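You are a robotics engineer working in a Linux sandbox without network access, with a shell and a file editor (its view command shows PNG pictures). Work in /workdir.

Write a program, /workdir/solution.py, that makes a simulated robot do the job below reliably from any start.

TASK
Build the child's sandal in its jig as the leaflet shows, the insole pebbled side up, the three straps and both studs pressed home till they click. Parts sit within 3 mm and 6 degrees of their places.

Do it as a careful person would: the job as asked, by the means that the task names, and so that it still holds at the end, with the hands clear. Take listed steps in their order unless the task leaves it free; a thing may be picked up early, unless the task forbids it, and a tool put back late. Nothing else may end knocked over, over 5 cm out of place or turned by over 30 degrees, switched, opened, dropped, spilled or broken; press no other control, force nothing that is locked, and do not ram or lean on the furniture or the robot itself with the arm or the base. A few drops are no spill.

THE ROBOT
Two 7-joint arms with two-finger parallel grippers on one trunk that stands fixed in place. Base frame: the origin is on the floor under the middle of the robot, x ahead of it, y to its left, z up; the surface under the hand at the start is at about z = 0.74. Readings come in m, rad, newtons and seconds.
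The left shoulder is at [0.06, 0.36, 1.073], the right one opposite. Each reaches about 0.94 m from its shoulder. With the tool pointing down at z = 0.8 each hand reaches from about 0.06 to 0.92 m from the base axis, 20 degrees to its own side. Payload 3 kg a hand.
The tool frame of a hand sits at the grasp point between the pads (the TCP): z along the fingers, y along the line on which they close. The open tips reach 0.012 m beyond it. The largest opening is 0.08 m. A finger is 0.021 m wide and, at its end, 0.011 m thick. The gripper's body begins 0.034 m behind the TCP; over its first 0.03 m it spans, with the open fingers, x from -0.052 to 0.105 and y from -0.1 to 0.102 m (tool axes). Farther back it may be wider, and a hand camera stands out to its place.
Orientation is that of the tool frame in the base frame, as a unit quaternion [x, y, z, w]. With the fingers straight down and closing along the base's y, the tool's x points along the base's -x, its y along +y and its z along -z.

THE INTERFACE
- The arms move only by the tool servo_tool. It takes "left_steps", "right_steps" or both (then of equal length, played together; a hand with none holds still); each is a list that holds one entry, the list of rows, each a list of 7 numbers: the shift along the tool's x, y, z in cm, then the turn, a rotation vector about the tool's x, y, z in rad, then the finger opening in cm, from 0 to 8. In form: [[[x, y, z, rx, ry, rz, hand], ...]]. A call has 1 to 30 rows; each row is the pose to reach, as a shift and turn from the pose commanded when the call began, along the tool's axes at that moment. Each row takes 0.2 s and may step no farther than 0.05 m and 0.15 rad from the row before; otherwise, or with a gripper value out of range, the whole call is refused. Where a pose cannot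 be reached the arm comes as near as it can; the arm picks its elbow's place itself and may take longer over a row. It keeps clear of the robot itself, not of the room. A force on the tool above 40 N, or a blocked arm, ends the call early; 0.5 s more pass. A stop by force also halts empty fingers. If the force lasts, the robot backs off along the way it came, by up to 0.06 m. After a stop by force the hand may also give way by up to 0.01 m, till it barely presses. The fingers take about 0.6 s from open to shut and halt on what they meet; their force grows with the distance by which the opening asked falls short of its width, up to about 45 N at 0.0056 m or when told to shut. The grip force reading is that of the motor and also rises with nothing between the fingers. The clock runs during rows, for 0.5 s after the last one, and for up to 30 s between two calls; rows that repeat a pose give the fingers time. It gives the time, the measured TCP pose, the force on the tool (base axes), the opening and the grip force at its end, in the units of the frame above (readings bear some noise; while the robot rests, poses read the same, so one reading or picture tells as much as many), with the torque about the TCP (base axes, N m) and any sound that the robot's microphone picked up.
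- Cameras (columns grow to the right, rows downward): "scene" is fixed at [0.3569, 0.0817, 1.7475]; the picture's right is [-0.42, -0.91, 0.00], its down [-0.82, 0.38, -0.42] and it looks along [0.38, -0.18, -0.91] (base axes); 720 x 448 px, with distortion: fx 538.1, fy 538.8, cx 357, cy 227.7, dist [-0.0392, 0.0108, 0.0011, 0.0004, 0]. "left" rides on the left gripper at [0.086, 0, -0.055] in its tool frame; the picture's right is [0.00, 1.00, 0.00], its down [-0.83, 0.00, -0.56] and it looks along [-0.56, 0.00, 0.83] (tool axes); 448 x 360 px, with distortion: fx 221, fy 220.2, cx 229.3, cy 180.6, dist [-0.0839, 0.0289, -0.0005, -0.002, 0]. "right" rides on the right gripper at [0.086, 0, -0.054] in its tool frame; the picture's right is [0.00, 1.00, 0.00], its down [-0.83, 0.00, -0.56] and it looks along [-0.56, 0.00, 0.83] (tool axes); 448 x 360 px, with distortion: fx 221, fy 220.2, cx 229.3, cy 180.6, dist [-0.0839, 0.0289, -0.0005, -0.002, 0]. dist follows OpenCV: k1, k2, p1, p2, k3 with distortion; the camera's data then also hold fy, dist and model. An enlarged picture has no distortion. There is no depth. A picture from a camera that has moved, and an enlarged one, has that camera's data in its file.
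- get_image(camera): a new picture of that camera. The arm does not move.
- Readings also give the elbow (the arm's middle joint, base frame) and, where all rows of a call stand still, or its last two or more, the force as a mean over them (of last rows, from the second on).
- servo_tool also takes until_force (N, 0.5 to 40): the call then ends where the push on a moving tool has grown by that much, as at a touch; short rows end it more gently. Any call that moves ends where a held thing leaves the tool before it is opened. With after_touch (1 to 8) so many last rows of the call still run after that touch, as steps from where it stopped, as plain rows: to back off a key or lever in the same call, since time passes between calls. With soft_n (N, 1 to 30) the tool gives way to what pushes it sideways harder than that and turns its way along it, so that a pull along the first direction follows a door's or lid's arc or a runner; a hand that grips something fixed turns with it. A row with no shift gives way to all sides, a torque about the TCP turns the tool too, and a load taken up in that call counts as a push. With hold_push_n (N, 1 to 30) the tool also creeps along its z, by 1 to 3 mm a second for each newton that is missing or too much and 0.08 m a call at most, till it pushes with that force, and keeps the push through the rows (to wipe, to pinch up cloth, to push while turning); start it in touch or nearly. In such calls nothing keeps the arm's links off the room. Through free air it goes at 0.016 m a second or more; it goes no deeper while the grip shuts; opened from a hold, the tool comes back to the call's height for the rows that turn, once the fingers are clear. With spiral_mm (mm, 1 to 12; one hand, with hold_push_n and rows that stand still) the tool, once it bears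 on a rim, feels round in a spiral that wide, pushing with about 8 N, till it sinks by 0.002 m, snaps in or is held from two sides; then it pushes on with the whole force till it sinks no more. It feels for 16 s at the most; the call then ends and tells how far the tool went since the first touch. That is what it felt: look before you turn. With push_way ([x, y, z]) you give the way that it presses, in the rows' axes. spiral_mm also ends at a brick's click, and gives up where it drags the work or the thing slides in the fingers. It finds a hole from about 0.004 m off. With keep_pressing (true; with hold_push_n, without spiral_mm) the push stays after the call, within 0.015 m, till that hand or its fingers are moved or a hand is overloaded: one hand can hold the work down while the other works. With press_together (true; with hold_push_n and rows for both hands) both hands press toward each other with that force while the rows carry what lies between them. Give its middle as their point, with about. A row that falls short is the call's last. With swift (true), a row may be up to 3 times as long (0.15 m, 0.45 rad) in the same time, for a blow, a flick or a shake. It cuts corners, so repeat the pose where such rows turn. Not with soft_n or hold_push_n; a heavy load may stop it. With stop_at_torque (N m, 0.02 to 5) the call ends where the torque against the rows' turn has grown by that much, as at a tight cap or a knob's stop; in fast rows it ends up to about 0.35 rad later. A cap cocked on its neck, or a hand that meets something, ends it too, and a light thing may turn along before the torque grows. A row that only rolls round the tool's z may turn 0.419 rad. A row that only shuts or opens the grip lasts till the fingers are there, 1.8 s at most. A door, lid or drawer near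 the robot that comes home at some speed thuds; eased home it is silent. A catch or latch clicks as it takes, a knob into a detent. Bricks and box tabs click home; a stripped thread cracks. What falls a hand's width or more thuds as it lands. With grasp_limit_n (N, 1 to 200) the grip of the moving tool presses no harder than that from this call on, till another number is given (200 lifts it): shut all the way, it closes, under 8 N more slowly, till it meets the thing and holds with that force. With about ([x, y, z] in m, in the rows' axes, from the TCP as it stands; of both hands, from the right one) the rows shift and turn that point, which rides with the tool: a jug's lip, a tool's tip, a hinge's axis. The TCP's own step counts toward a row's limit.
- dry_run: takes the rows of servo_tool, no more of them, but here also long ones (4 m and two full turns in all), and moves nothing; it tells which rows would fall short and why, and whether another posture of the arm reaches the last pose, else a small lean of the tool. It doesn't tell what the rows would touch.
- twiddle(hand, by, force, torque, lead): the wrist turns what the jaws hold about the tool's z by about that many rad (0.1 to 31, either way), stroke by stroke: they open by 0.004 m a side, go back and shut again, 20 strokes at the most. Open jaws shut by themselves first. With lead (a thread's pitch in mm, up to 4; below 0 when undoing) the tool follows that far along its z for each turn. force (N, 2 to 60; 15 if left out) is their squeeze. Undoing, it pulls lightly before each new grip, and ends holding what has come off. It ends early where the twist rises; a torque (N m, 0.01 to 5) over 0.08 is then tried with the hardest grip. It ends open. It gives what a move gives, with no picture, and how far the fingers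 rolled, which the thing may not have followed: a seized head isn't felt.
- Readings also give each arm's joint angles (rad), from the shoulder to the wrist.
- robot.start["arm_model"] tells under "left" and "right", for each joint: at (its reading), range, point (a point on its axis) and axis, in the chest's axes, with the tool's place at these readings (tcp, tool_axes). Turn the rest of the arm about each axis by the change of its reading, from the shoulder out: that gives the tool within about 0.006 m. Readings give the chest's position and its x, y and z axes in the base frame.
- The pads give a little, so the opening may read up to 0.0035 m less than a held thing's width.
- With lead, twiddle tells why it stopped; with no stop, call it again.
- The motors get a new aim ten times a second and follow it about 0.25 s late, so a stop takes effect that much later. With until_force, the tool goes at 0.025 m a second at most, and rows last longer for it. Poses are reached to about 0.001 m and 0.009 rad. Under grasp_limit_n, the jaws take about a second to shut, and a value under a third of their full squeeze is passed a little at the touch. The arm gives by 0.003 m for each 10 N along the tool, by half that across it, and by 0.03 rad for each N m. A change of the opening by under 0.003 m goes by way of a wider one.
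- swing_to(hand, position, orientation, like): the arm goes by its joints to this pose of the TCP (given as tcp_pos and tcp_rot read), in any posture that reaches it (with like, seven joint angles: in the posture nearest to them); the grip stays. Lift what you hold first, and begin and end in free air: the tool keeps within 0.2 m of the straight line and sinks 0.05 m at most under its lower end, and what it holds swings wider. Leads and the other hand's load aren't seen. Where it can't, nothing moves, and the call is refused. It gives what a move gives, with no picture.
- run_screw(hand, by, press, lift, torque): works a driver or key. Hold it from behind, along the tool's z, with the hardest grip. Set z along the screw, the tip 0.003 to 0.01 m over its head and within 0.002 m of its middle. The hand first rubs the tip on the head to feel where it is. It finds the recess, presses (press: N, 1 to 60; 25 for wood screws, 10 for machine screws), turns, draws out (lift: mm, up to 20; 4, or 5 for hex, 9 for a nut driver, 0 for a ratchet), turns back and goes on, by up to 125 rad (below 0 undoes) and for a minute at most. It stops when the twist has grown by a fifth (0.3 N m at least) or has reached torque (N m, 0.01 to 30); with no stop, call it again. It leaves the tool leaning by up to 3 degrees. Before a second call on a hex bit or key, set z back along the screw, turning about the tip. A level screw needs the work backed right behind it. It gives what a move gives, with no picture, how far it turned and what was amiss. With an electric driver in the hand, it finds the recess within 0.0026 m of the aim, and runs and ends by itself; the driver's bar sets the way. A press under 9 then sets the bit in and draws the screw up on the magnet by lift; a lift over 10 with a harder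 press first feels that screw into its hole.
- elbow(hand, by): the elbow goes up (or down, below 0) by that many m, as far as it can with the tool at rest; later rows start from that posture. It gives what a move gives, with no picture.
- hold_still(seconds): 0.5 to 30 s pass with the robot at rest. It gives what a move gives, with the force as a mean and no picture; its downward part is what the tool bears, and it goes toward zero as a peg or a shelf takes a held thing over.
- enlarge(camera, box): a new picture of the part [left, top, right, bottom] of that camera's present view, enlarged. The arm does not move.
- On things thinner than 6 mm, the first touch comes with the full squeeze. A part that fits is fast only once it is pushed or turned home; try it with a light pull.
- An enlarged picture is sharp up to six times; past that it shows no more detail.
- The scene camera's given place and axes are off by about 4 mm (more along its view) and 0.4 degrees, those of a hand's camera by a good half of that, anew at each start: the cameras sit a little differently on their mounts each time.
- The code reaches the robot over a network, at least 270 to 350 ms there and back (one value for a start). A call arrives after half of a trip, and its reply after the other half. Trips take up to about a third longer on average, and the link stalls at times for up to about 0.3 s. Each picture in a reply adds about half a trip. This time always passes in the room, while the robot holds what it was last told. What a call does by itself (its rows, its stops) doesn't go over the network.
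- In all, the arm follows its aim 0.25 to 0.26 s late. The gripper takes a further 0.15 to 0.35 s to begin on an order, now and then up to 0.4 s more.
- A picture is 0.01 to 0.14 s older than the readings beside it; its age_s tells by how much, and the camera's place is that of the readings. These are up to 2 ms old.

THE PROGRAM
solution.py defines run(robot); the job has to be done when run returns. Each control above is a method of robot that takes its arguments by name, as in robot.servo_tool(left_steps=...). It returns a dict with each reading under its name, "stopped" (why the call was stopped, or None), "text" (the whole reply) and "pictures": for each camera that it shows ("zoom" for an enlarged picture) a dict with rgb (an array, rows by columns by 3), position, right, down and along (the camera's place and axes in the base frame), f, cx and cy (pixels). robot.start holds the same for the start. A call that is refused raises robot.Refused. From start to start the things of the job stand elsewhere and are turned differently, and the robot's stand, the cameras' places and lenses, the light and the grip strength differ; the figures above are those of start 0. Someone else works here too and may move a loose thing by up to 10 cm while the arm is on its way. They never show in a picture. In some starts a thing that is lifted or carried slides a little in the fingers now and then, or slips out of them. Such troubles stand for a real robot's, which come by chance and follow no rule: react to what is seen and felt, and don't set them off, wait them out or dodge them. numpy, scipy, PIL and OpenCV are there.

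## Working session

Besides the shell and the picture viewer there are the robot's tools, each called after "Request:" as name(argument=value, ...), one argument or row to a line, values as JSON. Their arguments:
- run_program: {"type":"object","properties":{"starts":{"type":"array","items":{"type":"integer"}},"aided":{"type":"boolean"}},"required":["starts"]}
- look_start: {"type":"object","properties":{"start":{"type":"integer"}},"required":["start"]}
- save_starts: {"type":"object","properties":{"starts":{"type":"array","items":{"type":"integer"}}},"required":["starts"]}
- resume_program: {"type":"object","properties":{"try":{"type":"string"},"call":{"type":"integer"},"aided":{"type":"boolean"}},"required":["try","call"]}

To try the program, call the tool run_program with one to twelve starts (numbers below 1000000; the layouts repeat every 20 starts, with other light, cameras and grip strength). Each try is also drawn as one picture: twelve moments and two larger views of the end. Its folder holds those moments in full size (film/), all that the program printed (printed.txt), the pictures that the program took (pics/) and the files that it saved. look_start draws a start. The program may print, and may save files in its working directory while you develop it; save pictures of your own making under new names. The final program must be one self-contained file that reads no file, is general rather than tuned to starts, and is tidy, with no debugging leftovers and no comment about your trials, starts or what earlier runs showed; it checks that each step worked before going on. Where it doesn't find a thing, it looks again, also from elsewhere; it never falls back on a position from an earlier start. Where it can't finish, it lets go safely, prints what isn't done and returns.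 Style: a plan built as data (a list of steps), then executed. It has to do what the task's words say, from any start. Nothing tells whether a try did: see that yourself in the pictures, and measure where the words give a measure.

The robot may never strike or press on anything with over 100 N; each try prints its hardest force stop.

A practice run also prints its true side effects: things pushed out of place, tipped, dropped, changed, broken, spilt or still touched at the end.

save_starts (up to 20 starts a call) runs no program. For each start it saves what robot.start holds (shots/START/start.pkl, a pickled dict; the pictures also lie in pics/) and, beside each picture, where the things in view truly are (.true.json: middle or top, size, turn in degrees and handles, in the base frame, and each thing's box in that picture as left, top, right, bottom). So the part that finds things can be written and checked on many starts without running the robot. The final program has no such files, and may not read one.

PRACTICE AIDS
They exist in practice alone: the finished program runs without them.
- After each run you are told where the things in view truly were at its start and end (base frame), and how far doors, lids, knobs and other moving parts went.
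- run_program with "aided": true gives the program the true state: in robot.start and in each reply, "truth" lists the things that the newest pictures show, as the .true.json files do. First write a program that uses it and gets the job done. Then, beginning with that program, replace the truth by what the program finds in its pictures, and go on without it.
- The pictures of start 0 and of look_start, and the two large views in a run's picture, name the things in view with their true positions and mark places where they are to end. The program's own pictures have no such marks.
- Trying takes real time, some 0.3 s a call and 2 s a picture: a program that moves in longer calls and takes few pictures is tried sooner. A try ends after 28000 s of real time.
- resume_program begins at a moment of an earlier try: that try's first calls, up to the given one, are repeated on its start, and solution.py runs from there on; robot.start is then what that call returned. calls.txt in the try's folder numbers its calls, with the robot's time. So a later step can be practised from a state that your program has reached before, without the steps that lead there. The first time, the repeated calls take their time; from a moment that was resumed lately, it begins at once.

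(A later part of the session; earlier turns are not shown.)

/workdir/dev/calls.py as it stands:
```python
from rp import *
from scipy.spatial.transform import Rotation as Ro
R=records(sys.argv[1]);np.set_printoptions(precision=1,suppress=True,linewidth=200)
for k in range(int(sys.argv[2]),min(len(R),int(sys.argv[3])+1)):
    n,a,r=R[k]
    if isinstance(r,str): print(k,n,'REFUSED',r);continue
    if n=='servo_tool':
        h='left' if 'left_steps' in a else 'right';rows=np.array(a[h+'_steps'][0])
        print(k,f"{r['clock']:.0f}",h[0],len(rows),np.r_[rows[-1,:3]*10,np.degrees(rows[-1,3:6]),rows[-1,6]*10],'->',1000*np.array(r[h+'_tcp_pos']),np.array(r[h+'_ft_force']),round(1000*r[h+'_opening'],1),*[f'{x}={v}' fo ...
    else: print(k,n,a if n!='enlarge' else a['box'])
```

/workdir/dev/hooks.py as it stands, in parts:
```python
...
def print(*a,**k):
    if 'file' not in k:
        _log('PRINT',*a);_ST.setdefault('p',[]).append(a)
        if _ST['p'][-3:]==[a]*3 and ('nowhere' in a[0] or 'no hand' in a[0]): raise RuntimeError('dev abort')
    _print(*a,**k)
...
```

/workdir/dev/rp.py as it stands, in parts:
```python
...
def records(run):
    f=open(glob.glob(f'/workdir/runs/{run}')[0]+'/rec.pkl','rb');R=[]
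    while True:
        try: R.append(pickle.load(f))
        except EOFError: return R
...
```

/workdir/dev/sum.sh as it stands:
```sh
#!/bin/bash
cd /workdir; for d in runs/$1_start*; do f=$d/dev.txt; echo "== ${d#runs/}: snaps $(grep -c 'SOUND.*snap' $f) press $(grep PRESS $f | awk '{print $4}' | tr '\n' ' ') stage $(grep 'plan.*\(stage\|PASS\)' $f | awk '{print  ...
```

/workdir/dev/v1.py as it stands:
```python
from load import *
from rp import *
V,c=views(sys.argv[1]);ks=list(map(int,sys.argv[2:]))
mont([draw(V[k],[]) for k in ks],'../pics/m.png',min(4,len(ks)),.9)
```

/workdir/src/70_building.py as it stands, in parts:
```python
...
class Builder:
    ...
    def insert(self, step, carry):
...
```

Request:
run_program(
  starts=[62,63,64,65,66,67,68,69,70,73],
  aided=true,
)

```text
start 62: the program ran to its end; ended at 819 s after 463 calls; force stops 0; side effects: none; picture: runs/034_start62/film.png
truly, at the start (base frame, m): sandal jig middle [0.665, 0.015, 0.751], turned -90.0 degrees; sandal sole middle [0.703, 0.179, 0.769], turned -86.0 degrees; heel ring middle [0.56, -0.295, 0.76], turned -90.0 degrees; heel core middle [0.55, -0.235, 0.76], turned -90.0 degrees; shank middle [0.64, -0.295, 0.76], turned -90.0 degrees; ball cushion middle [0.717, -0.29, 0.76], turned -90.0 degrees; sandal insole middle [0.693, 0.304, 0.762], turned -86.0 degrees; toe strap middle [0.492, -0.248, 0.766], turned -93.0 degrees; instep strap middle [0.629, -0.388, 0.774], turned -15.0 degrees; heel strap middle [0.586, -0.155, 0.779], turned -90.0 degrees; pink stud middle [0.707, -0.228, 0.754], turned -151.0 degrees; yellow stud middle [0.788, -0.362, 0.746], turned 105.0 degrees; sole board middle [0.698, 0.24, 0.749], turned -86.0 degrees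; strap board middle [0.665, -0.205, 0.766], turned -90.0 degrees
truly, at the end (base frame, m): sandal jig middle [0.665, 0.015, 0.751], turned -90.0 degrees; sandal sole middle [0.665, 0.014, 0.763], turned -90.0 degrees; sandal insole middle [0.665, 0.013, 0.772], turned -90.0 degrees; toe strap middle [0.718, 0.013, 0.788], turned -90.0 degrees; instep strap middle [0.679, 0.016, 0.796], turned -90.0 degrees; heel strap middle [0.586, 0.015, 0.791], turned -90.0 degrees; pink stud middle [0.718, 0.013, 0.814], turned 131.0 degrees; yellow stud middle [0.679, 0.016, 0.83], turned -170.0 degrees; yellow-banded insole pair middle [0.544, 0.619, 0.749], turned -177.0 degrees; yellow duster middle [0.65, -0.574, 0.754]; green-banded insole pair middle [0.638, 0.62, 0.749], turned 178.0 degrees; orange-banded insole pair middle [0.732, 0.619, 0.749], turned -178.0 degrees; sample box right inner wall middle [0.64, 0.803, 0.741], turned to 0.0 degrees (shut 90.0, open 0.0)
truly, parts that move: sample box right inner wall turns from 90 (shut) to 0 (open) degrees: 0 at the start, 0 to 0 on the way, 0 at the end
The sandal is built.

start 63: the program ran to its end; ended at 753 s after 440 calls; force stops 0; side effects: none; picture: runs/034_start63/film.png
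truly, at the start (base frame, m): sandal jig middle [0.615, 0.015, 0.751], turned -90.0 degrees; sandal sole middle [0.605, 0.184, 0.769], turned -88.0 degrees; heel ring middle [0.51, -0.295, 0.76], turned -90.0 degrees; heel core middle [0.5, -0.235, 0.76], turned -90.0 degrees; shank middle [0.59, -0.295, 0.76], turned -90.0 degrees; ball cushion middle [0.667, -0.29, 0.76], turned -90.0 degrees; sandal insole middle [0.601, 0.309, 0.762], turned -88.0 degrees; toe strap middle [0.614, -0.375, 0.766], turned 148.0 degrees; instep strap middle [0.908, -0.324, 0.774], turned 149.0 degrees; heel strap middle [0.602, -0.186, 0.76], turned -11.0 degrees; pink stud middle [0.695, -0.383, 0.746], turned 144.0 degrees; yellow stud middle [0.498, -0.394, 0.746], turned -137.0 degrees; strap board middle [0.615, -0.205, 0.766], turned -90.0 degrees; sole board middle [0.603, 0.245, 0.749], turned -88.0 degrees; yellow duster middle [0.601, -0.574, 0.754]
truly, at the end (base frame, m): sandal jig middle [0.615, 0.015, 0.751], turned -90.0 degrees; sandal sole middle [0.614, 0.015, 0.763], turned -90.0 degrees; ball cushion middle [0.66, 0.016, 0.764], turned -90.0 degrees; sandal insole middle [0.614, 0.015, 0.772], turned -89.0 degrees; toe strap middle [0.668, 0.015, 0.788], turned 90.0 degrees; instep strap middle [0.628, 0.017, 0.796], turned -90.0 degrees; heel strap middle [0.535, 0.016, 0.791], turned -90.0 degrees; pink stud middle [0.668, 0.015, 0.814], turned 72.0 degrees; yellow stud middle [0.628, 0.017, 0.83], turned 105.0 degrees; yellow-banded insole pair middle [0.494, 0.62, 0.749], turned -177.0 degrees; yellow duster middle [0.601, -0.574, 0.754]; green-banded insole pair middle [0.588, 0.62, 0.749], turned 178.0 degrees; orange-banded insole pair middle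 [0.682, 0.62, 0.749], turned -178.0 degrees; sample label middle [0.783, 0.605, 0.815], turned -90.0 degrees
The sandal is built.

start 64: the program ran to its end; ended at 878 s after 471 calls; force stops 0; side effects: none; picture: runs/034_start64/film.png
truly, at the start (base frame, m): sandal jig middle [0.665, 0.015, 0.751], turned -90.0 degrees; sandal sole middle [0.685, 0.179, 0.769], turned -91.0 degrees; heel ring middle [0.56, -0.295, 0.76], turned -90.0 degrees; heel core middle [0.55, -0.235, 0.76], turned -90.0 degrees; shank middle [0.64, -0.295, 0.76], turned -90.0 degrees; ball cushion middle [0.717, -0.29, 0.76], turned -90.0 degrees; sandal insole middle [0.688, 0.304, 0.762], turned -91.0 degrees; toe strap middle [0.922, -0.291, 0.766], turned 156.0 degrees; instep strap middle [0.689, -0.221, 0.782], turned 28.0 degrees; heel strap middle [0.581, -0.132, 0.778], turned -46.0 degrees; pink stud middle [0.521, -0.38, 0.746], turned 104.0 degrees; yellow stud middle [0.648, -0.349, 0.746], turned 119.0 degrees; sole board middle [0.686, 0.239, 0.749], turned -91.0 degrees; strap board middle [0.665, -0.205, 0.766], turned -90.0 degrees; yellow duster middle [0.651, -0.574, 0.754]
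truly, at the end (base frame, m): sandal jig middle [0.665, 0.015, 0.751], turned -90.0 degrees; sandal sole middle [0.665, 0.015, 0.763], turned -90.0 degrees; sandal insole middle [0.664, 0.015, 0.772], turned -90.0 degrees; toe strap middle [0.719, 0.015, 0.788], turned -90.0 degrees; instep strap middle [0.679, 0.017, 0.796], turned 90.0 degrees; heel strap middle [0.586, 0.016, 0.791], turned -90.0 degrees; pink stud middle [0.719, 0.015, 0.814], turned 102.0 degrees; yellow stud middle [0.679, 0.017, 0.83], turned -156.0 degrees; yellow-banded insole pair middle [0.544, 0.62, 0.749], turned -177.0 degrees; yellow duster middle [0.651, -0.574, 0.754]; green-banded insole pair middle [0.638, 0.62, 0.749], turned 178.0 degrees; orange-banded insole pair middle [0.732, 0.62, 0.749], turned -178.0 degrees
The sandal is built.

start 65: the program ran to its end; ended at 792 s after 465 calls; force stops 0; side effects: none; picture: runs/034_start65/film.png
truly, at the start (base frame, m): sandal jig middle [0.615, 0.115, 0.751], turned -90.0 degrees; sandal sole middle [0.615, 0.274, 0.769], turned -90.0 degrees; heel ring middle [0.51, -0.195, 0.76], turned -90.0 degrees; heel core middle [0.5, -0.135, 0.76], turned -90.0 degrees; shank middle [0.59, -0.195, 0.76], turned -90.0 degrees; ball cushion middle [0.667, -0.19, 0.76], turned -90.0 degrees; sandal insole middle [0.615, 0.4, 0.762], turned -90.0 degrees; toe strap middle [0.861, -0.178, 0.766], turned 167.0 degrees; instep strap middle [0.85, -0.234, 0.774], turned 6.0 degrees; heel strap middle [0.583, -0.254, 0.755], turned -147.0 degrees; pink stud middle [0.629, -0.049, 0.754], turned 88.0 degrees; yellow stud middle [0.782, 0.032, 0.746], turned -168.0 degrees; strap board middle [0.615, -0.105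, 0.766], turned -90.0 degrees; sole board middle [0.615, 0.335, 0.749], turned -90.0 degrees; yellow duster middle [0.601, -0.474, 0.754]; green buffing cloth middle [0.765, -0.482, 0.762]
truly, at the end (base frame, m): sandal jig middle [0.615, 0.115, 0.751], turned -90.0 degrees; sandal sole middle [0.614, 0.114, 0.763], turned -90.0 degrees; heel core middle [0.545, 0.116, 0.764], turned -67.0 degrees; shank middle [0.598, 0.119, 0.764], turned -90.0 degrees; ball cushion middle [0.66, 0.113, 0.764], turned -90.0 degrees; sandal insole middle [0.614, 0.114, 0.772], turned -90.0 degrees; toe strap middle [0.668, 0.114, 0.788], turned 90.0 degrees; instep strap middle [0.628, 0.117, 0.796], turned 90.0 degrees; heel strap middle [0.535, 0.116, 0.791], turned -90.0 degrees; pink stud middle [0.668, 0.114, 0.814], turned -174.0 degrees; yellow stud middle [0.628, 0.117, 0.83], turned -151.0 degrees; yellow duster middle [0.601, -0.474, 0.754]; green-banded insole pair middle [0.588, 0.72, 0.749], turned 178.0 degrees; sole board middle [0.615, 0.335, 0.749], turned -90.0 degrees; orange-banded insole pair middle [0.682, 0.72, 0.749], turned -178.0 degrees
The sandal is built.

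start 66: the program ran to its end; ended at 929 s after 510 calls; force stops 0; side effects: none; picture: runs/034_start66/film.png
truly, at the start (base frame, m): sandal jig middle [0.615, 0.015, 0.751], turned -90.0 degrees; sandal sole middle [0.599, 0.177, 0.769], turned -87.0 degrees; heel ring middle [0.505, -0.305, 0.76], turned -88.0 degrees; heel core middle [0.493, -0.246, 0.76], turned -88.0 degrees; shank middle [0.585, -0.302, 0.76], turned -88.0 degrees; ball cushion middle [0.662, -0.294, 0.76], turned -88.0 degrees; sandal insole middle [0.594, 0.302, 0.762], turned -87.0 degrees; toe strap middle [0.708, -0.125, 0.774], turned 16.0 degrees; instep strap middle [0.647, -0.217, 0.782], turned 173.0 degrees; heel strap middle [0.678, -0.411, 0.752], turned 3.0 degrees; pink stud middle [0.804, -0.313, 0.746], turned -16.0 degrees; yellow stud middle [0.569, -0.166, 0.754], turned -121.0 degrees; sole board middle [0.597, 0.238, 0.749], turned -87.0 degrees; strap board middle [0.607, -0.211, 0.766], turned -88.0 degrees
truly, at the end (base frame, m): sandal jig middle [0.615, 0.015, 0.751], turned -90.0 degrees; sandal sole middle [0.615, 0.014, 0.763], turned -90.0 degrees; sandal insole middle [0.615, 0.015, 0.772], turned -90.0 degrees; toe strap middle [0.669, 0.014, 0.788], turned 90.0 degrees; instep strap middle [0.629, 0.017, 0.796], turned 90.0 degrees; heel strap middle [0.536, 0.016, 0.791], turned -90.0 degrees; pink stud middle [0.669, 0.014, 0.814], turned -96.0 degrees; yellow stud middle [0.629, 0.017, 0.83], turned 121.0 degrees; yellow-banded insole pair middle [0.494, 0.62, 0.749], turned -177.0 degrees; yellow duster middle [0.601, -0.574, 0.754]; green-banded insole pair middle [0.588, 0.62, 0.749], turned 178.0 degrees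; orange-banded insole pair middle [0.682, 0.62, 0.749], turned -178.0 degrees; sample box right inner wall middle [0.589, 0.803, 0.741], turned to 0.0 degrees (shut 90.0, open 0.0); sample box right wall top middle [0.589, 0.842, 0.741], turned to 0.0 degrees (shut 90.0, open 0.0); sample label middle [0.783, 0.605, 0.815], turned -90.0 degrees; sample box right front ear middle [0.498, 0.897, 0.741], turned to -0.0 degrees (shut 90.0, open 0.0)
truly, parts that move: sample box right inner wall turns from 90 (shut) to 0 (open) degrees: 0 at the start, 0 to 0 on the way, 0 at the end; sample box right wall top turns from 90 (shut) to 0 (open) degrees: 0 at the start, 0 to 0 on the way, 0 at the end; sample box right front ear turns from 90 (shut) to 0 (open) degrees: -0 at the start, -0 to -0 on the way, -0 at the end
insole: the insole has moved; looking again.
The sandal is built.

start 67: the program ran to its end; ended at 815 s after 465 calls; force stops 0; side effects: none; picture: runs/034_start67/film.png
truly, at the start (base frame, m): sandal jig middle [0.665, 0.065, 0.751], turned -90.0 degrees; sandal sole middle [0.671, 0.23, 0.769], turned -84.0 degrees; heel ring middle [0.571, -0.247, 0.76], turned -87.0 degrees; heel core middle [0.558, -0.188, 0.76], turned -87.0 degrees; shank middle [0.651, -0.243, 0.76], turned -87.0 degrees; ball cushion middle [0.728, -0.235, 0.76], turned -87.0 degrees; sandal insole middle [0.659, 0.354, 0.762], turned -84.0 degrees; toe strap middle [0.806, -0.212, 0.774], turned -115.0 degrees; instep strap middle [0.502, 0.081, 0.774], turned -76.0 degrees; heel strap middle [0.71, -0.148, 0.76], turned 81.0 degrees; pink stud middle [0.683, -0.034, 0.754], turned -71.0 degrees; yellow stud middle [0.869, -0.284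, 0.746], turned -58.0 degrees; strap board middle [0.672, -0.152, 0.766], turned -87.0 degrees; yellow duster middle [0.651, -0.524, 0.754]; sole board middle [0.665, 0.29, 0.749], turned -84.0 degrees; green buffing cloth middle [0.815, -0.532, 0.762]
truly, at the end (base frame, m): sandal jig middle [0.665, 0.065, 0.751], turned -90.0 degrees; sandal sole middle [0.664, 0.065, 0.763], turned -90.0 degrees; ball cushion middle [0.71, 0.065, 0.764], turned -90.0 degrees; sandal insole middle [0.664, 0.065, 0.772], turned -90.0 degrees; toe strap middle [0.718, 0.065, 0.788], turned -90.0 degrees; instep strap middle [0.678, 0.067, 0.796], turned -90.0 degrees; heel strap middle [0.585, 0.066, 0.791], turned -90.0 degrees; pink stud middle [0.718, 0.065, 0.814], turned 35.0 degrees; yellow stud middle [0.678, 0.067, 0.83], turned -42.0 degrees; yellow-banded insole pair middle [0.544, 0.67, 0.749], turned -177.0 degrees; yellow duster middle [0.651, -0.524, 0.754]; green-banded insole pair middle [0.638, 0.67, 0.749], turned 178.0 degrees; orange-banded insole pair middle [0.732, 0.67, 0.749], turned -178.0 degrees
The sandal is built.

start 68: the program ran to its end; ended at 868 s after 470 calls; force stops 0; side effects: none; picture: runs/034_start68/film.png
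truly, at the start (base frame, m): sandal jig middle [0.565, -0.035, 0.751], turned -90.0 degrees; sandal sole middle [0.565, 0.124, 0.769], turned -90.0 degrees; heel ring middle [0.46, -0.345, 0.76], turned -90.0 degrees; heel core middle [0.45, -0.285, 0.76], turned -90.0 degrees; shank middle [0.54, -0.345, 0.76], turned -90.0 degrees; ball cushion middle [0.617, -0.34, 0.76], turned -90.0 degrees; sandal insole middle [0.565, 0.249, 0.762], turned -90.0 degrees; toe strap middle [0.535, -0.434, 0.766], turned 77.0 degrees; instep strap middle [0.593, -0.276, 0.782], turned -3.0 degrees; heel strap middle [0.877, -0.306, 0.752], turned 55.0 degrees; pink stud middle [0.635, -0.399, 0.746], turned -171.0 degrees; yellow stud middle [0.473, -0.418, 0.746], turned -104.0 degrees; strap board middle [0.565, -0.255, 0.766], turned -90.0 degrees; sole board middle [0.565, 0.185, 0.749], turned -90.0 degrees; yellow duster middle [0.551, -0.624, 0.754]; green buffing cloth middle [0.715, -0.632, 0.762]
truly, at the end (base frame, m): sandal jig middle [0.565, -0.035, 0.751], turned -90.0 degrees; sandal sole middle [0.565, -0.036, 0.763], turned -90.0 degrees; ball cushion middle [0.61, -0.037, 0.764], turned 90.0 degrees; sandal insole middle [0.565, -0.036, 0.772], turned -90.0 degrees; toe strap middle [0.619, -0.037, 0.788], turned 90.0 degrees; instep strap middle [0.579, -0.034, 0.796], turned 90.0 degrees; heel strap middle [0.486, -0.035, 0.791], turned -90.0 degrees; pink stud middle [0.619, -0.037, 0.814], turned 101.0 degrees; yellow stud middle [0.579, -0.034, 0.83], turned 86.0 degrees; yellow-banded insole pair middle [0.444, 0.57, 0.749], turned -177.0 degrees; green-banded insole pair middle [0.538, 0.57, 0.749], turned 178.0 degrees; yellow duster middle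 [0.551, -0.624, 0.754]; orange-banded insole pair middle [0.632, 0.57, 0.749], turned -178.0 degrees; sample box right inner wall middle [0.539, 0.753, 0.741], turned to 0.0 degrees (shut 90.0, open 0.0); sample label middle [0.733, 0.555, 0.815], turned -90.0 degrees; sample box right front ear middle [0.448, 0.847, 0.741], turned to -0.0 degrees (shut 90.0, open 0.0)
truly, parts that move: sample box right inner wall turns from 90 (shut) to 0 (open) degrees: 0 at the start, 0 to 0 on the way, 0 at the end; sample box right front ear turns from 90 (shut) to 0 (open) degrees: -0 at the start, -0 to -0 on the way, -0 at the end
The sandal is built.

start 69: the program ran to its end; ended at 882 s after 469 calls; force stops 0; side effects: none; picture: runs/034_start69/film.png
truly, at the start (base frame, m): sandal jig middle [0.715, -0.085, 0.751], turned -90.0 degrees; sandal sole middle [0.741, 0.098, 0.769], turned -95.0 degrees; heel ring middle [0.61, -0.395, 0.76], turned -90.0 degrees; heel core middle [0.6, -0.335, 0.76], turned -90.0 degrees; shank middle [0.69, -0.395, 0.76], turned -90.0 degrees; ball cushion middle [0.767, -0.39, 0.76], turned -90.0 degrees; sandal insole middle [0.675, 0.209, 0.762], turned -86.0 degrees; toe strap middle [0.722, -0.199, 0.774], turned 17.0 degrees; instep strap middle [0.744, -0.279, 0.782], turned -139.0 degrees; heel strap middle [0.614, -0.215, 0.766], turned 95.0 degrees; pink stud middle [0.634, -0.459, 0.746], turned -151.0 degrees; yellow stud middle [0.809, -0.32, 0.754], turned -5.0 degrees; sole board middle [0.679, 0.145, 0.749], turned -86.0 degrees; strap board middle [0.715, -0.305, 0.766], turned -90.0 degrees
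truly, at the end (base frame, m): sandal jig middle [0.715, -0.085, 0.751], turned -90.0 degrees; sandal sole middle [0.714, -0.086, 0.763], turned -90.0 degrees; sandal insole middle [0.714, -0.086, 0.772], turned -90.0 degrees; toe strap middle [0.768, -0.085, 0.788], turned 90.0 degrees; instep strap middle [0.728, -0.083, 0.796], turned -90.0 degrees; heel strap middle [0.635, -0.085, 0.791], turned -90.0 degrees; pink stud middle [0.768, -0.085, 0.814], turned 79.0 degrees; yellow stud middle [0.728, -0.083, 0.83], turned -99.0 degrees; yellow-banded insole pair middle [0.594, 0.52, 0.749], turned -177.0 degrees; green-banded insole pair middle [0.688, 0.52, 0.749], turned 178.0 degrees; sample box right front ear middle [0.598, 0.797, 0.741], turned to -0.0 degrees (shut 90.0, open 0.0); yellow duster middle [0.701, -0.674, 0.754]; sample box right inner wall middle [0.689, 0.703, 0.741], turned to 0.0 degrees (shut 90.0, open 0.0); sample box right wall top middle [0.689, 0.742, 0.741], turned to 0.0 degrees (shut 90.0, open 0.0)
truly, parts that move: sample box right inner wall turns from 90 (shut) to 0 (open) degrees: 0 at the start, 0 to 0 on the way, 0 at the end; sample box right front ear turns from 90 (shut) to 0 (open) degrees: -0 at the start, -0 to -0 on the way, -0 at the end; sample box right wall top turns from 90 (shut) to 0 (open) degrees: 0 at the start, 0 to 0 on the way, 0 at the end
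The sandal is built.

start 70: the program ran to its end; ended at 853 s after 470 calls; force stops 0; side effects: none; picture: runs/034_start70/film.png
truly, at the start (base frame, m): sandal jig middle [0.665, 0.115, 0.751], turned -90.0 degrees; sandal sole middle [0.633, 0.284, 0.769], turned -96.0 degrees; heel ring middle [0.567, -0.188, 0.76], turned -91.0 degrees; heel core middle [0.558, -0.127, 0.76], turned -91.0 degrees; shank middle [0.647, -0.189, 0.76], turned -91.0 degrees; ball cushion middle [0.724, -0.186, 0.76], turned -91.0 degrees; sandal insole middle [0.645, 0.409, 0.762], turned -96.0 degrees; toe strap middle [0.874, -0.282, 0.766], turned -1.0 degrees; instep strap middle [0.854, -0.233, 0.774], turned 8.0 degrees; heel strap middle [0.636, -0.07, 0.766], turned -67.0 degrees; pink stud middle [0.636, -0.276, 0.746], turned -122.0 degrees; yellow stud middle [0.825, 0.062, 0.746], turned 90.0 degrees; strap board middle [0.673, -0.1, 0.766], turned -91.0 degrees; sole board middle [0.639, 0.345, 0.749], turned -96.0 degrees; yellow duster middle [0.65, -0.474, 0.754]
truly, at the end (base frame, m): sandal jig middle [0.665, 0.115, 0.751], turned -90.0 degrees; sandal sole middle [0.664, 0.114, 0.763], turned -90.0 degrees; heel core middle [0.595, 0.116, 0.764], turned -91.0 degrees; shank middle [0.648, 0.118, 0.764], turned -90.0 degrees; ball cushion middle [0.709, 0.114, 0.764], turned -90.0 degrees; sandal insole middle [0.663, 0.115, 0.772], turned -90.0 degrees; toe strap middle [0.718, 0.114, 0.788], turned -90.0 degrees; instep strap middle [0.678, 0.117, 0.796], turned 90.0 degrees; heel strap middle [0.585, 0.116, 0.791], turned -90.0 degrees; pink stud middle [0.718, 0.114, 0.814], turned 99.0 degrees; yellow stud middle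 [0.678, 0.117, 0.83], turned -90.0 degrees; yellow-banded insole pair middle [0.544, 0.719, 0.749], turned -177.0 degrees; yellow duster middle [0.65, -0.474, 0.754]; green-banded insole pair middle [0.638, 0.72, 0.749], turned 178.0 degrees; sole board middle [0.639, 0.345, 0.749], turned -96.0 degrees
The sandal is built.

start 73: the program ran to its end; ended at 916 s after 507 calls; force stops 0; side effects: none; picture: runs/034_start73/film.png
truly, at the start (base frame, m): sandal jig middle [0.615, 0.065, 0.751], turned -90.0 degrees; sandal sole middle [0.681, 0.236, 0.77], turned -87.0 degrees; heel ring middle [0.51, -0.245, 0.76], turned -90.0 degrees; heel core middle [0.5, -0.185, 0.76], turned -90.0 degrees; shank middle [0.59, -0.245, 0.76], turned -90.0 degrees; ball cushion middle [0.667, -0.24, 0.76], turned -90.0 degrees; sandal insole middle [0.628, 0.349, 0.762], turned -92.0 degrees; toe strap middle [0.879, -0.256, 0.766], turned 4.0 degrees; instep strap middle [0.74, -0.185, 0.779], turned 148.0 degrees; heel strap middle [0.658, -0.335, 0.752], turned 83.0 degrees; pink stud middle [0.598, -0.186, 0.754], turned -130.0 degrees; yellow stud middle [0.656, -0.174, 0.754], turned -21.0 degrees; sole board middle [0.626, 0.285, 0.749], turned -92.0 degrees; strap board middle [0.615, -0.155, 0.766], turned -90.0 degrees; sandal leaflet middle [0.925, 0.016, 0.873], turned -88.0 degrees; sample label middle [0.783, 0.655, 0.815], turned -90.0 degrees
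truly, at the end (base frame, m): sandal jig middle [0.615, 0.065, 0.751], turned -90.0 degrees; sandal sole middle [0.614, 0.064, 0.763], turned -90.0 degrees; sandal insole middle [0.614, 0.065, 0.772], turned -89.0 degrees; toe strap middle [0.668, 0.065, 0.788], turned 90.0 degrees; instep strap middle [0.628, 0.067, 0.796], turned 90.0 degrees; heel strap middle [0.535, 0.065, 0.791], turned -89.0 degrees; pink stud middle [0.668, 0.065, 0.814], turned -163.0 degrees; yellow stud middle [0.628, 0.067, 0.83], turned 43.0 degrees; yellow-banded insole pair middle [0.494, 0.67, 0.749], turned -177.0 degrees; yellow duster middle [0.601, -0.524, 0.754]; green-banded insole pair middle [0.588, 0.67, 0.749], turned 178.0 degrees; orange-banded insole pair middle [0.682, 0.67, 0.749], turned -178.0 degrees; sole board middle [0.626, 0.285, 0.749], turned -92.0 degrees
toe strap: the fingers met something by the toe strap; looking again.
toe strap: the fingers met something by the toe strap; looking again.
The sandal is built.
```

```bash
cd /workdir; dev/sum.sh 034; cd dev; export OMP_NUM_THREADS=1; python3 rel.py 034 | cut -c1-170; awk '/DONE insole/{p=1} /DONE toe/{p=0} p' ../runs/034_start73/dev.txt | grep -v -E "mouth|push|hold" | cut -c1-150 | head -40; grep -B6 -A1 "has moved" ../runs/034_start66/dev.txt | cut -c1-150;  grep "measure insole" ../runs/034_start66/dev.txt | cut -c1-150
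```

```text
== 034_start62: snaps 5 press core  stage  false 1 [463 818s] END real 702.02 cpu 60.37
== 034_start63: snaps 5 press  stage  false 0 [440 753s] END real 678.10 cpu 61.83
== 034_start64: snaps 5 press core  stage  false 1 [471 878s] END real 763.91 cpu 82.54
== 034_start65: snaps 5 press  stage toe  false 0 [465 792s] END real 684.36 cpu 64.35
== 034_start66: snaps 5 press cushion core  stage  false 0 [510 929s] END real 772.78 cpu 70.04
== 034_start67: snaps 5 press  stage  false 0 [465 814s] END real 736.51 cpu 61.97
== 034_start68: snaps 5 press  stage heel  false 0 [470 868s] END real 750.13 cpu 67.55
== 034_start69: snaps 5 press  stage  false 2 [469 882s] END real 816.12 cpu 90.34
== 034_start70: snaps 5 press core  stage  false 0 [470 852s] END real 747.00 cpu 63.66
== 034_start73: snaps 5 press  stage  false 0 [507 916s] END real 813.26 cpu 87.81
034_start69 416 pink stud before [ 2.3 -0.4  4.1] after [-0.4 -1.9 -0.2] short 0.2 z 820.1 next [-0.3 -0.7  1.4] 0.3
{'sole': 10, 'cushion': 10, 'shank': 10, 'ring': 10, 'core': 10, 'insole': 10, 'toe strap': 11, 'instep strap': 10, 'heel strap': 11, 'pink stud': 10, 'yellow stud': 10}
[253 449s] DONE insole
[258 460s] measure toe strap True (879.0,-255.6,762.7) y94.5 t0.3 [0.87, 0.75] 0.55
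[258 460s] plan toe strap right final w21.0 tilt 30/30 0.21
[263 473s] felt 5 at [-0.3,-0.2,3.3] [0.5,-0.4,-0.1]
[263 473s] PRINT toe strap: the fingers met something by the toe strap; looking again.
[269 483s] measure instep strap True (739.9,-184.3,774.8) y57.8 t8.3 [0.79, 0.75] 1.35
[273 491s] measure heel strap True (657.7,-335.2,751.9) y172.5 t45.3 [0.81, 0.82] 0.99
[277 499s] measure pink stud True (598.0,-185.6,755.3) y-20.8 t0.5 [0.72, 0.79] 0.50
[281 505s] measure yellow stud True (656.1,-173.4,755.4) y-12.0 t0.6 [0.85, 0.82] 0.55
[285 512s] measure toe strap True (879.0,-255.4,762.8) y94.5 t0.2 [0.88, 0.73] 0.55
[289 522s] measure sole True (614.4,64.8,762.9) y0.0 t0.2 [0.74, 0.73] 0.70
[289 522s] plan toe strap right final w21.0 tilt 10/10 0.22
[293 533s] felt 8 at [0.8,0.2,11.3] [-0.6,0.1,0.1]
[293 533s] PRINT toe strap: the fingers met something by the toe strap; looking again.
[299 543s] measure instep strap True (740.1,-184.2,774.9) y57.7 t8.3 [0.8, 0.73] 1.43
[303 551s] measure heel strap True (657.6,-335.6,751.7) y172.4 t45.4 [0.8, 0.81] 1.04
[307 558s] measure pink stud True (598.0,-185.5,755.5) y11.4 t0.6 [0.69, 0.81] 0.54
[311 565s] measure yellow stud True (656.1,-173.6,755.7) y-15.3 t0.1 [0.89, 0.87] 0.57
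[315 572s] measure toe strap True (878.8,-255.6,762.9) y94.4 t0.2 [0.88, 0.69] 0.54
[319 582s] measure sole True (614.3,65.0,762.4) y0.0 t0.2 [0.72, 0.68] 0.71
[319 582s] plan toe strap right final w21.0 tilt 30/30 1.91
[326 601s] picked toe strap 20.40
[332 611s] load shift [-0.2,0.3,-0.2] rot [0.,0.,-0.] open 20.40
[334 613s] load shift [-0.,-0.,0.] rot [0.,0.,-0.] open 20.40
[341 624s] SOUND heard: snap
[353 645s] measure toe strap True (668.3,65.1,784.1) y179.7 t0.1 [0.8, 0.89] 0.65
[353 645s] offset toe strap [0.1,0.2] [-0.,0.1,-0.7] base (614.2,65.1,763.0) y-0.1 t0.0
[256 475s] check cushion [0.8582020714842252, 0.7563770343026461] (np.float64(1.0396964943897822), np.float64(0.13339004067021945))
[256 475s] check shank [0.9351672095304564, 0.9708624642791361] (np.float64(1.403842642211512), np.float64(0.12552923994043771))
[256 475s] check ring [0.7818406166440536, 0.7774762214305861] (np.float64(0.7863547198631412), np.float64(0.46025827173181005))
[256 475s] check core [0.8645481662428627, 0.7919266092188227] (np.float64(0.8494698453478591), np.float64(0.0033124367698871954))
[260 482s] measure insole True (594.3,301.8,760.2) y2.8 t0.0 [0.79, 0.7] 0.55
[260 482s] plan insole left final w50.3 tilt 0/0 0.08
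[263 489s] PRINT insole: the insole has moved; looking again.
[269 502s] measure toe strap True (707.4,-125.1,771.5) y-73.9 t0.2 [0.75, 0.68] 0.58
[260 482s] measure insole True (594.3,301.8,760.2) y2.8 t0.0 [0.79, 0.7] 0.55
[290 543s] measure insole True (594.1,302.3,761.5) y2.6 t0.1 [0.93, 0.94] 0.48
[320 597s] measure insole True (615.9,15.1,771.1) y0.3 t0.3 [0.9, 0.87] 0.55
```

```bash
cd /workdir/dev; export OMP_NUM_THREADS=1; python3 calls.py 034_start73 259 264;python3 calls.py 034_start73 290 294; python3 calls.py 034_start73 320 325; python3 - <<'E'
from rp import *
R=records('034_start73')
for k in (263,293): print([l for l in R[k][2]['text'].split('\n') if not l.startswith('left')][:14],R[k][2]['stopped'],R[k][2].get('right_joint angles'))
print(R[324][2].get('right_joint angles'))
E
grep "jig (" ../runs/034_start73/dev.txt; python3 v1.py 034_start73 256 261 292 322
```

```text
259 swing_to {'hand': 'right', 'position': [0.882361210607958, -0.25547607234591707, 0.871087964074278], 'orientation': [-0.03744671317490583, 0.9648897745207144, 0.012324291132836254, 0.25967976152529515], 'like': [0.10220166878937761, 0.9379594892952167, 0.027888964947022893, 1.3414483840039464, -0.10862619881139696, 0.33821936663395846, 0.12834720983730907]}
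260 466 r 2 [ 0.  0.  0.  0. -0. -0. 29.] -> [ 882.1 -255.2  870.8] [0.5 0.4 0.3] 29.3 
261 enlarge [93, 0, 362, 216]
262 470 r 16 [37.7 -0.4 64.9  0.  -0.  -0.  29. ] -> [ 882.1 -256.1  796.6] [ 0.  -0.3  0.7] 29.3 until_force=8 
263 473 r 8 [ 6.   0.  10.4  0.  -0.  -0.  29. ] -> [ 882.1 -255.7  787.3] [ 0.5 -0.4 -0.1] 29.3 until_force=5 stopped in row 8 (
264 474 r 3 [-26.4   0.2 -45.5   0.   -0.   -0.   29. ] -> [ 882.5 -256.2  838.9] [-0.9  0.   0.3] 29.3 
290 swing_to {'hand': 'right', 'position': [0.8729427873846785, -0.25596570626668724, 0.8534601716107031], 'orientation': [-0.03873200331010161, 0.9953551441429274, 0.004653598805567573, 0.08801314087086817], 'like': [0.11781803920382704, 1.0853562813401514, 0.018201633206888872, 0.9695919334585928, -0.02783439862451477, 0.9105248137544141, 0.06267452069269197]}
291 529 r 2 [ 0. -0.  0. -0.  0.  0. 29.] -> [ 873.4 -256.1  853.4] [-0.5 -0.1 -0.4] 29.4 
292 enlarge [123, 69, 335, 238]
293 533 r 12 [10.3 -0.2 57.7 -0.   0.   0.  29. ] -> [ 873.7 -255.8  806.1] [-0.6  0.1  0.1] 29.4 until_force=8 stopped in row 12 
294 534 r 2 [ -5.7   0.1 -31.8  -0.    0.    0.   29. ] -> [ 873.6 -255.6  837.8] [ 0.7  0.6 -0.8] 29.4 
320 swing_to {'hand': 'right', 'position': [0.8820914606935875, -0.2553869427735483, 0.8711980108507602], 'orientation': [-0.037248455096168226, 0.964773872979697, 0.010812587522492988, 0.2602057158476205], 'like': [0.10234239906517499, 0.9367899629652965, 0.02760890183983161, 1.3435848228817953, -0.11784117358319797, 0.33668191327154195, 0.13677850259600444]}
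321 591 r 2 [ 0.  0. -0. -0. -0. -0. 29.] -> [ 881.5 -255.1  871.5] [-0.8 -0.3  0.3] 28.9 
322 enlarge [93, 0, 362, 216]
323 595 r 15 [37.7 -0.1 64.8 -0.  -0.  -0.  29. ] -> [ 881.9 -255.1  797.3] [ 0.1 -0.2  0.6] 28.9 until_force=8 
324 598 r 8 [ 6.  -0.  10.4  0.  -0.  -0.  29. ] -> [ 882.4 -255.   784.4] [ 0.2 -0.2  0.7] 28.9 until_force=5 
325 599 r 2 [ 0.  0. -0.  0. -0. -0.  0.] -> [ 882.3 -255.1  784.2] [1.  0.5 0.3] 20.4 grasp_limit_n=40 
['clock: 472.9', 'right_tcp_pos: [0.8821, -0.2557, 0.7873]', 'right_tcp_rot: [-0.038, 0.965, 0.014, 0.259]', 'right_ft_force: [0.5, -0.4, -0.1]', 'right_wrist_torque: [0.02, 0.0, 0.01]', 'right_opening: 0.0293', 'right_grasp_force: 0.1', 'right_joint angles: [0.105, 1.117, 0.023, 1.244, -0.108, 0.257, 0.127]', 'right_elbow: [0.3783, -0.3264, 1.1392]', "right joints allow a turn about the tool's z of: [2.443, -4.189]", 'chest position: [0.0002, -0.0001, 1.073]', 'chest axes: [[1.0, 0.0, 0.0], [0.0, 1.0, 0.0001], [0.0, -0.0001, 1.0]]', "stopped in row 8 (right hand): the force on the tool changed by as much as was asked; the commanded pose now lies on the row's line, as far along as the tool got"] stopped in row 8 (right hand): the force on the tool changed by as much as was asked; the commanded pose now lies on the row's line, as far along as the tool got [0.105, 1.117, 0.023, 1.244, -0.108, 0.257, 0.127]
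['clock: 533.1', 'right_tcp_pos: [0.8737, -0.2558, 0.8061]', 'right_tcp_rot: [-0.039, 0.995, 0.007, 0.091]', 'right_ft_force: [-0.6, 0.1, 0.1]', 'right_wrist_torque: [0.0, 0.0, -0.04]', 'right_opening: 0.0294', 'right_grasp_force: 0.0', 'right_joint angles: [0.131, 1.178, -0.005, 0.929, 0.003, 0.852, 0.047]', 'right_elbow: [0.383, -0.318, 1.1176]', "right joints allow a turn about the tool's z of: [2.269, -3.84]", 'chest position: [0.0002, -0.0, 1.073]', 'chest axes: [[1.0, 0.0, 0.0], [0.0, 1.0, 0.0001], [0.0, -0.0001, 1.0]]', "stopped in row 12 (right hand): the force on the tool changed by as much as was asked; the commanded pose now lies on the row's line, as far along as the tool got"] stopped in row 12 (right hand): the force on the tool changed by as much as was asked; the commanded pose now lies on the row's line, as far along as the tool got [0.131, 1.178, -0.005, 0.929, 0.003, 0.852, 0.047]
[0.115, 1.126, 0.009, 1.239, -0.105, 0.25, 0.134]
[36 60s] jig (615.5,64.8,752.0) y0.0 t0.0 leaflet (937.8,14.7,872.5) y5.4 t0.0 [-2.4,-0.1,-1.7,-1.1,2.6,-3.7] [1.4,0.6,2.7,3.1,1.9,0.9] 12.18
```

View /workdir/runs/034_start73/film.png

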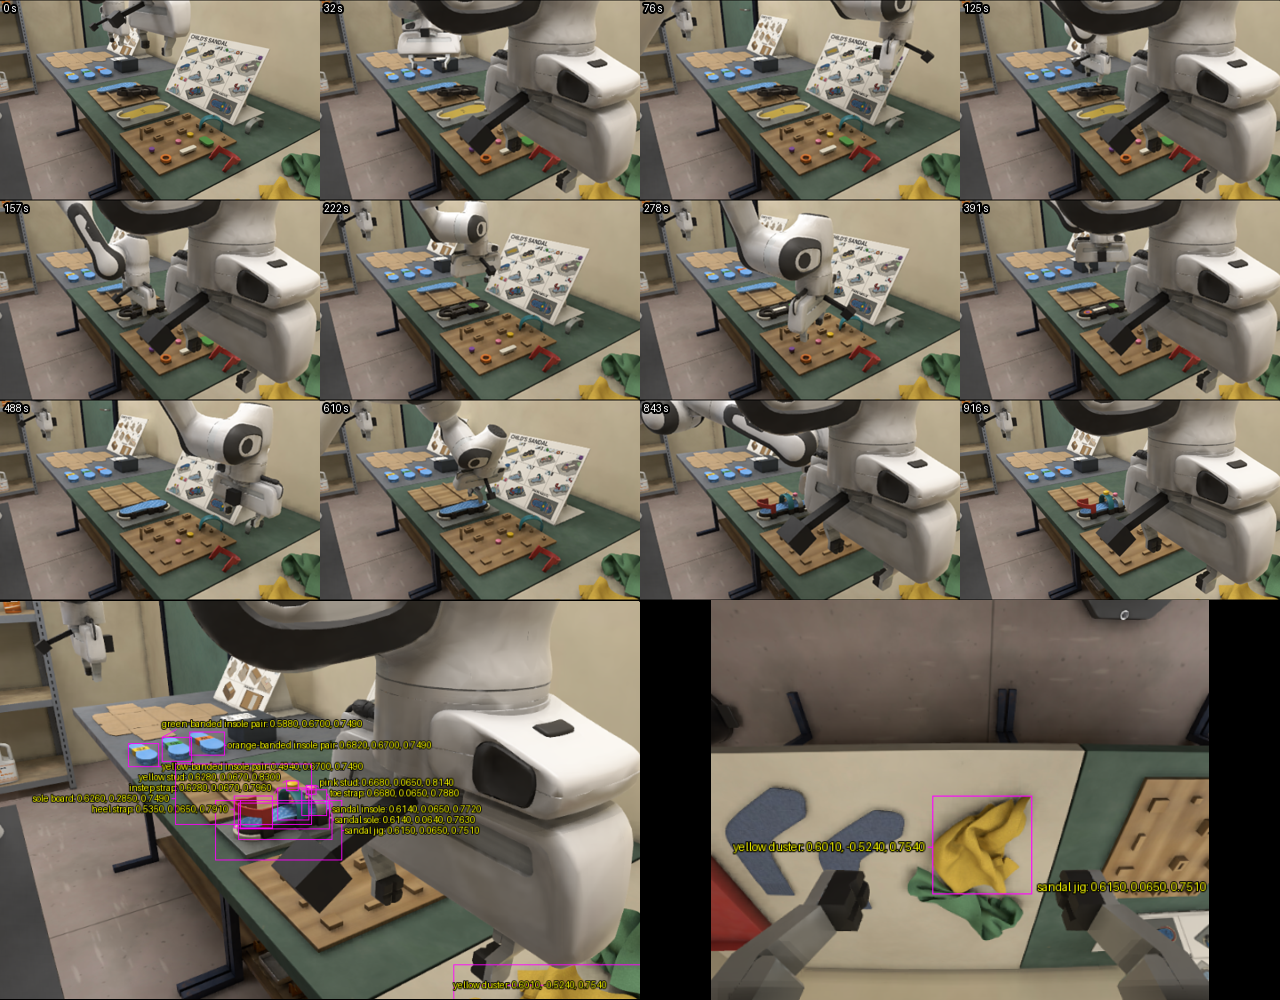

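```bash
cd /workdir; python3 - <<'E'
import glob,re,json
T={}
for f in glob.glob('shots/*/pics/*.true.json')+glob.glob('shots/*/*.true.json'):
    s=int(f.split('/')[1])%20
    d=json.load(open(f));d=d if isinstance(d,list) else d.get('things',d)
    for t in d:
        if isinstance(t,dict) and t.get('name')=='sandal leaflet': T[s]=t
print(len(T),list(T.values())[0])
E={}
for f in sorted(glob.glob('runs/0[23]*_start*/dev.txt')):
    s=int(re.search(r'start(\d+)',f)[1])
    for l in open(f):
        m=re.search(r'leaflet \(([-\d.]+),([-\d.]+),[-\d.]+\) y([-\d.]+)',l)
        if m and s%20 in T:
            t=T[s%20];mid=t.get('middle');yaw=[v for k,v in t.items() if 'turn' in k][0]
            E.setdefault(s%20,[]).append((s,round(float(m[1])-1000*mid[0]),round(float(m[2])-1000*mid[1]),round(float(m[3])-yaw-90,1)))
for k in sorted(E): print(k,sorted(set(E[k])))
E
```

```text
4 {'name': 'sandal leaflet', 'centre': [0.851, 0.001, 0.873], 'size': [0.42, 0.193, 0.265], 'yaw': -91.0, 'tilt': 0, 'foot_top_z': [0.74, 1.005], 'box': [-1, 183, 268, 342]}Traceback (most recent call last):
  File "<stdin>", line 15, in <module>
IndexError: list index out of range
```

```bash
cd /workdir; ls shots | tr '\n' ' '; python3 - <<'E'
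import glob,re,json,pickle,sys
sys.path.insert(0,'dev')
T={}
def add(s,d):
    for t in d or []:
        if isinstance(t,dict) and t.get('name')=='sandal leaflet': T.setdefault(s%20,t)
for f in glob.glob('shots/*/pics/*.true.json'):
    d=json.load(open(f));add(int(f.split('/')[1]),d if isinstance(d,list) else d.get('things',d))
for f in sorted(glob.glob('runs/02[78]_start*/rec.pkl')+glob.glob('runs/034_start*/rec.pkl')):
    s=int(re.search(r'start(\d+)',f)[1])
    if s%20 in T: continue
    h=open(f,'rb')
    for k in range(60):
        r=pickle.load(h)[2]
        if isinstance(r,dict): add(s,r.get('truth'))
print(len(T));pickle.dump(T,open('dev/leaf.pkl','wb'))
E={}
for f in sorted(glob.glob('runs/0[23]*_start*/dev.txt')):
    s=int(re.search(r'start(\d+)',f)[1])
    for l in open(f):
        m=re.search(r'leaflet \(([-\d.]+),([-\d.]+),[-\d.]+\) y([-\d.]+)',l)
        if m and s%20 in T:
            t=T[s%20];mid=t['centre'];yaw=t['yaw']
            E.setdefault(s%20,[]).append((s,round(float(m[1])-1000*mid[0]),round(float(m[2])-1000*mid[1]),round(float(m[3])-yaw-90,1)))
for k in sorted(E): print(k,sorted(set(E[k])))
E
```

```text
0 1 10 11 12 13 14 15 16 17 18 19 2 3 4 5 6 7 8 9 20
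0 [(0, -16, 6, -13.2), (20, 6, 4, -0.4)]
1 [(1, 4, 2, 0.7), (21, 3, 1, -0.6), (41, 4, -1, -0.1)]
2 [(2, 3, -2, 0.2), (2, 3, -2, 0.3), (22, 4, -1, 0.6), (62, 4, 1, 0.7)]
3 [(3, 3, 8, -0.2), (23, 6, 33, -0.5), (63, 2, -1, -0.4)]
4 [(4, 5, -1, 1.2), (4, 5, -1, 1.3), (24, 5, -2, 0.4), (44, 4, 0, 0.5), (64, 6, -1, 0.5)]
5 [(25, 7, 0, 0.1), (65, 4, -4, -0.3)]
6 [(6, 1, -2, -0.5), (26, 9, 0, -0.4), (66, 13, 0, 0.4)]
7 [(7, 6, 0, -0.1), (27, 6, -1, 0.0), (47, 1, -1, 0.1), (67, 1, 1, 0.0)]
8 [(8, 1, -1, 0.1), (28, 1, -3, 0.0), (68, -1, -1, 0.4)]
9 [(9, -8, -6, -6.4), (9, -8, -5, -6.7), (9, -7, -5, -4.4), (29, 4, 24, -0.7), (69, 5, 2, -0.8)]
10 [(10, 10, 1, 0.6), (70, 0, 16, 0.9)]
11 [(11, 53, 38, -20.3), (71, 9, -1, -0.1)]
12 [(12, 5, 1, -0.1)]
13 [(13, 1, -1, 0.2), (53, 5, -3, 0.0), (73, 13, -1, 3.4)]
14 [(14, 2, -1, 1.3)]
15 [(15, 4, 7, -4.9), (15, 5, 8, -5.3), (15, 8, 1, 0.8)]
16 [(16, 8, -3, -1.0), (16, 8, 2, -0.2)]
19 [(19, 5, -5, 0.2)]
```

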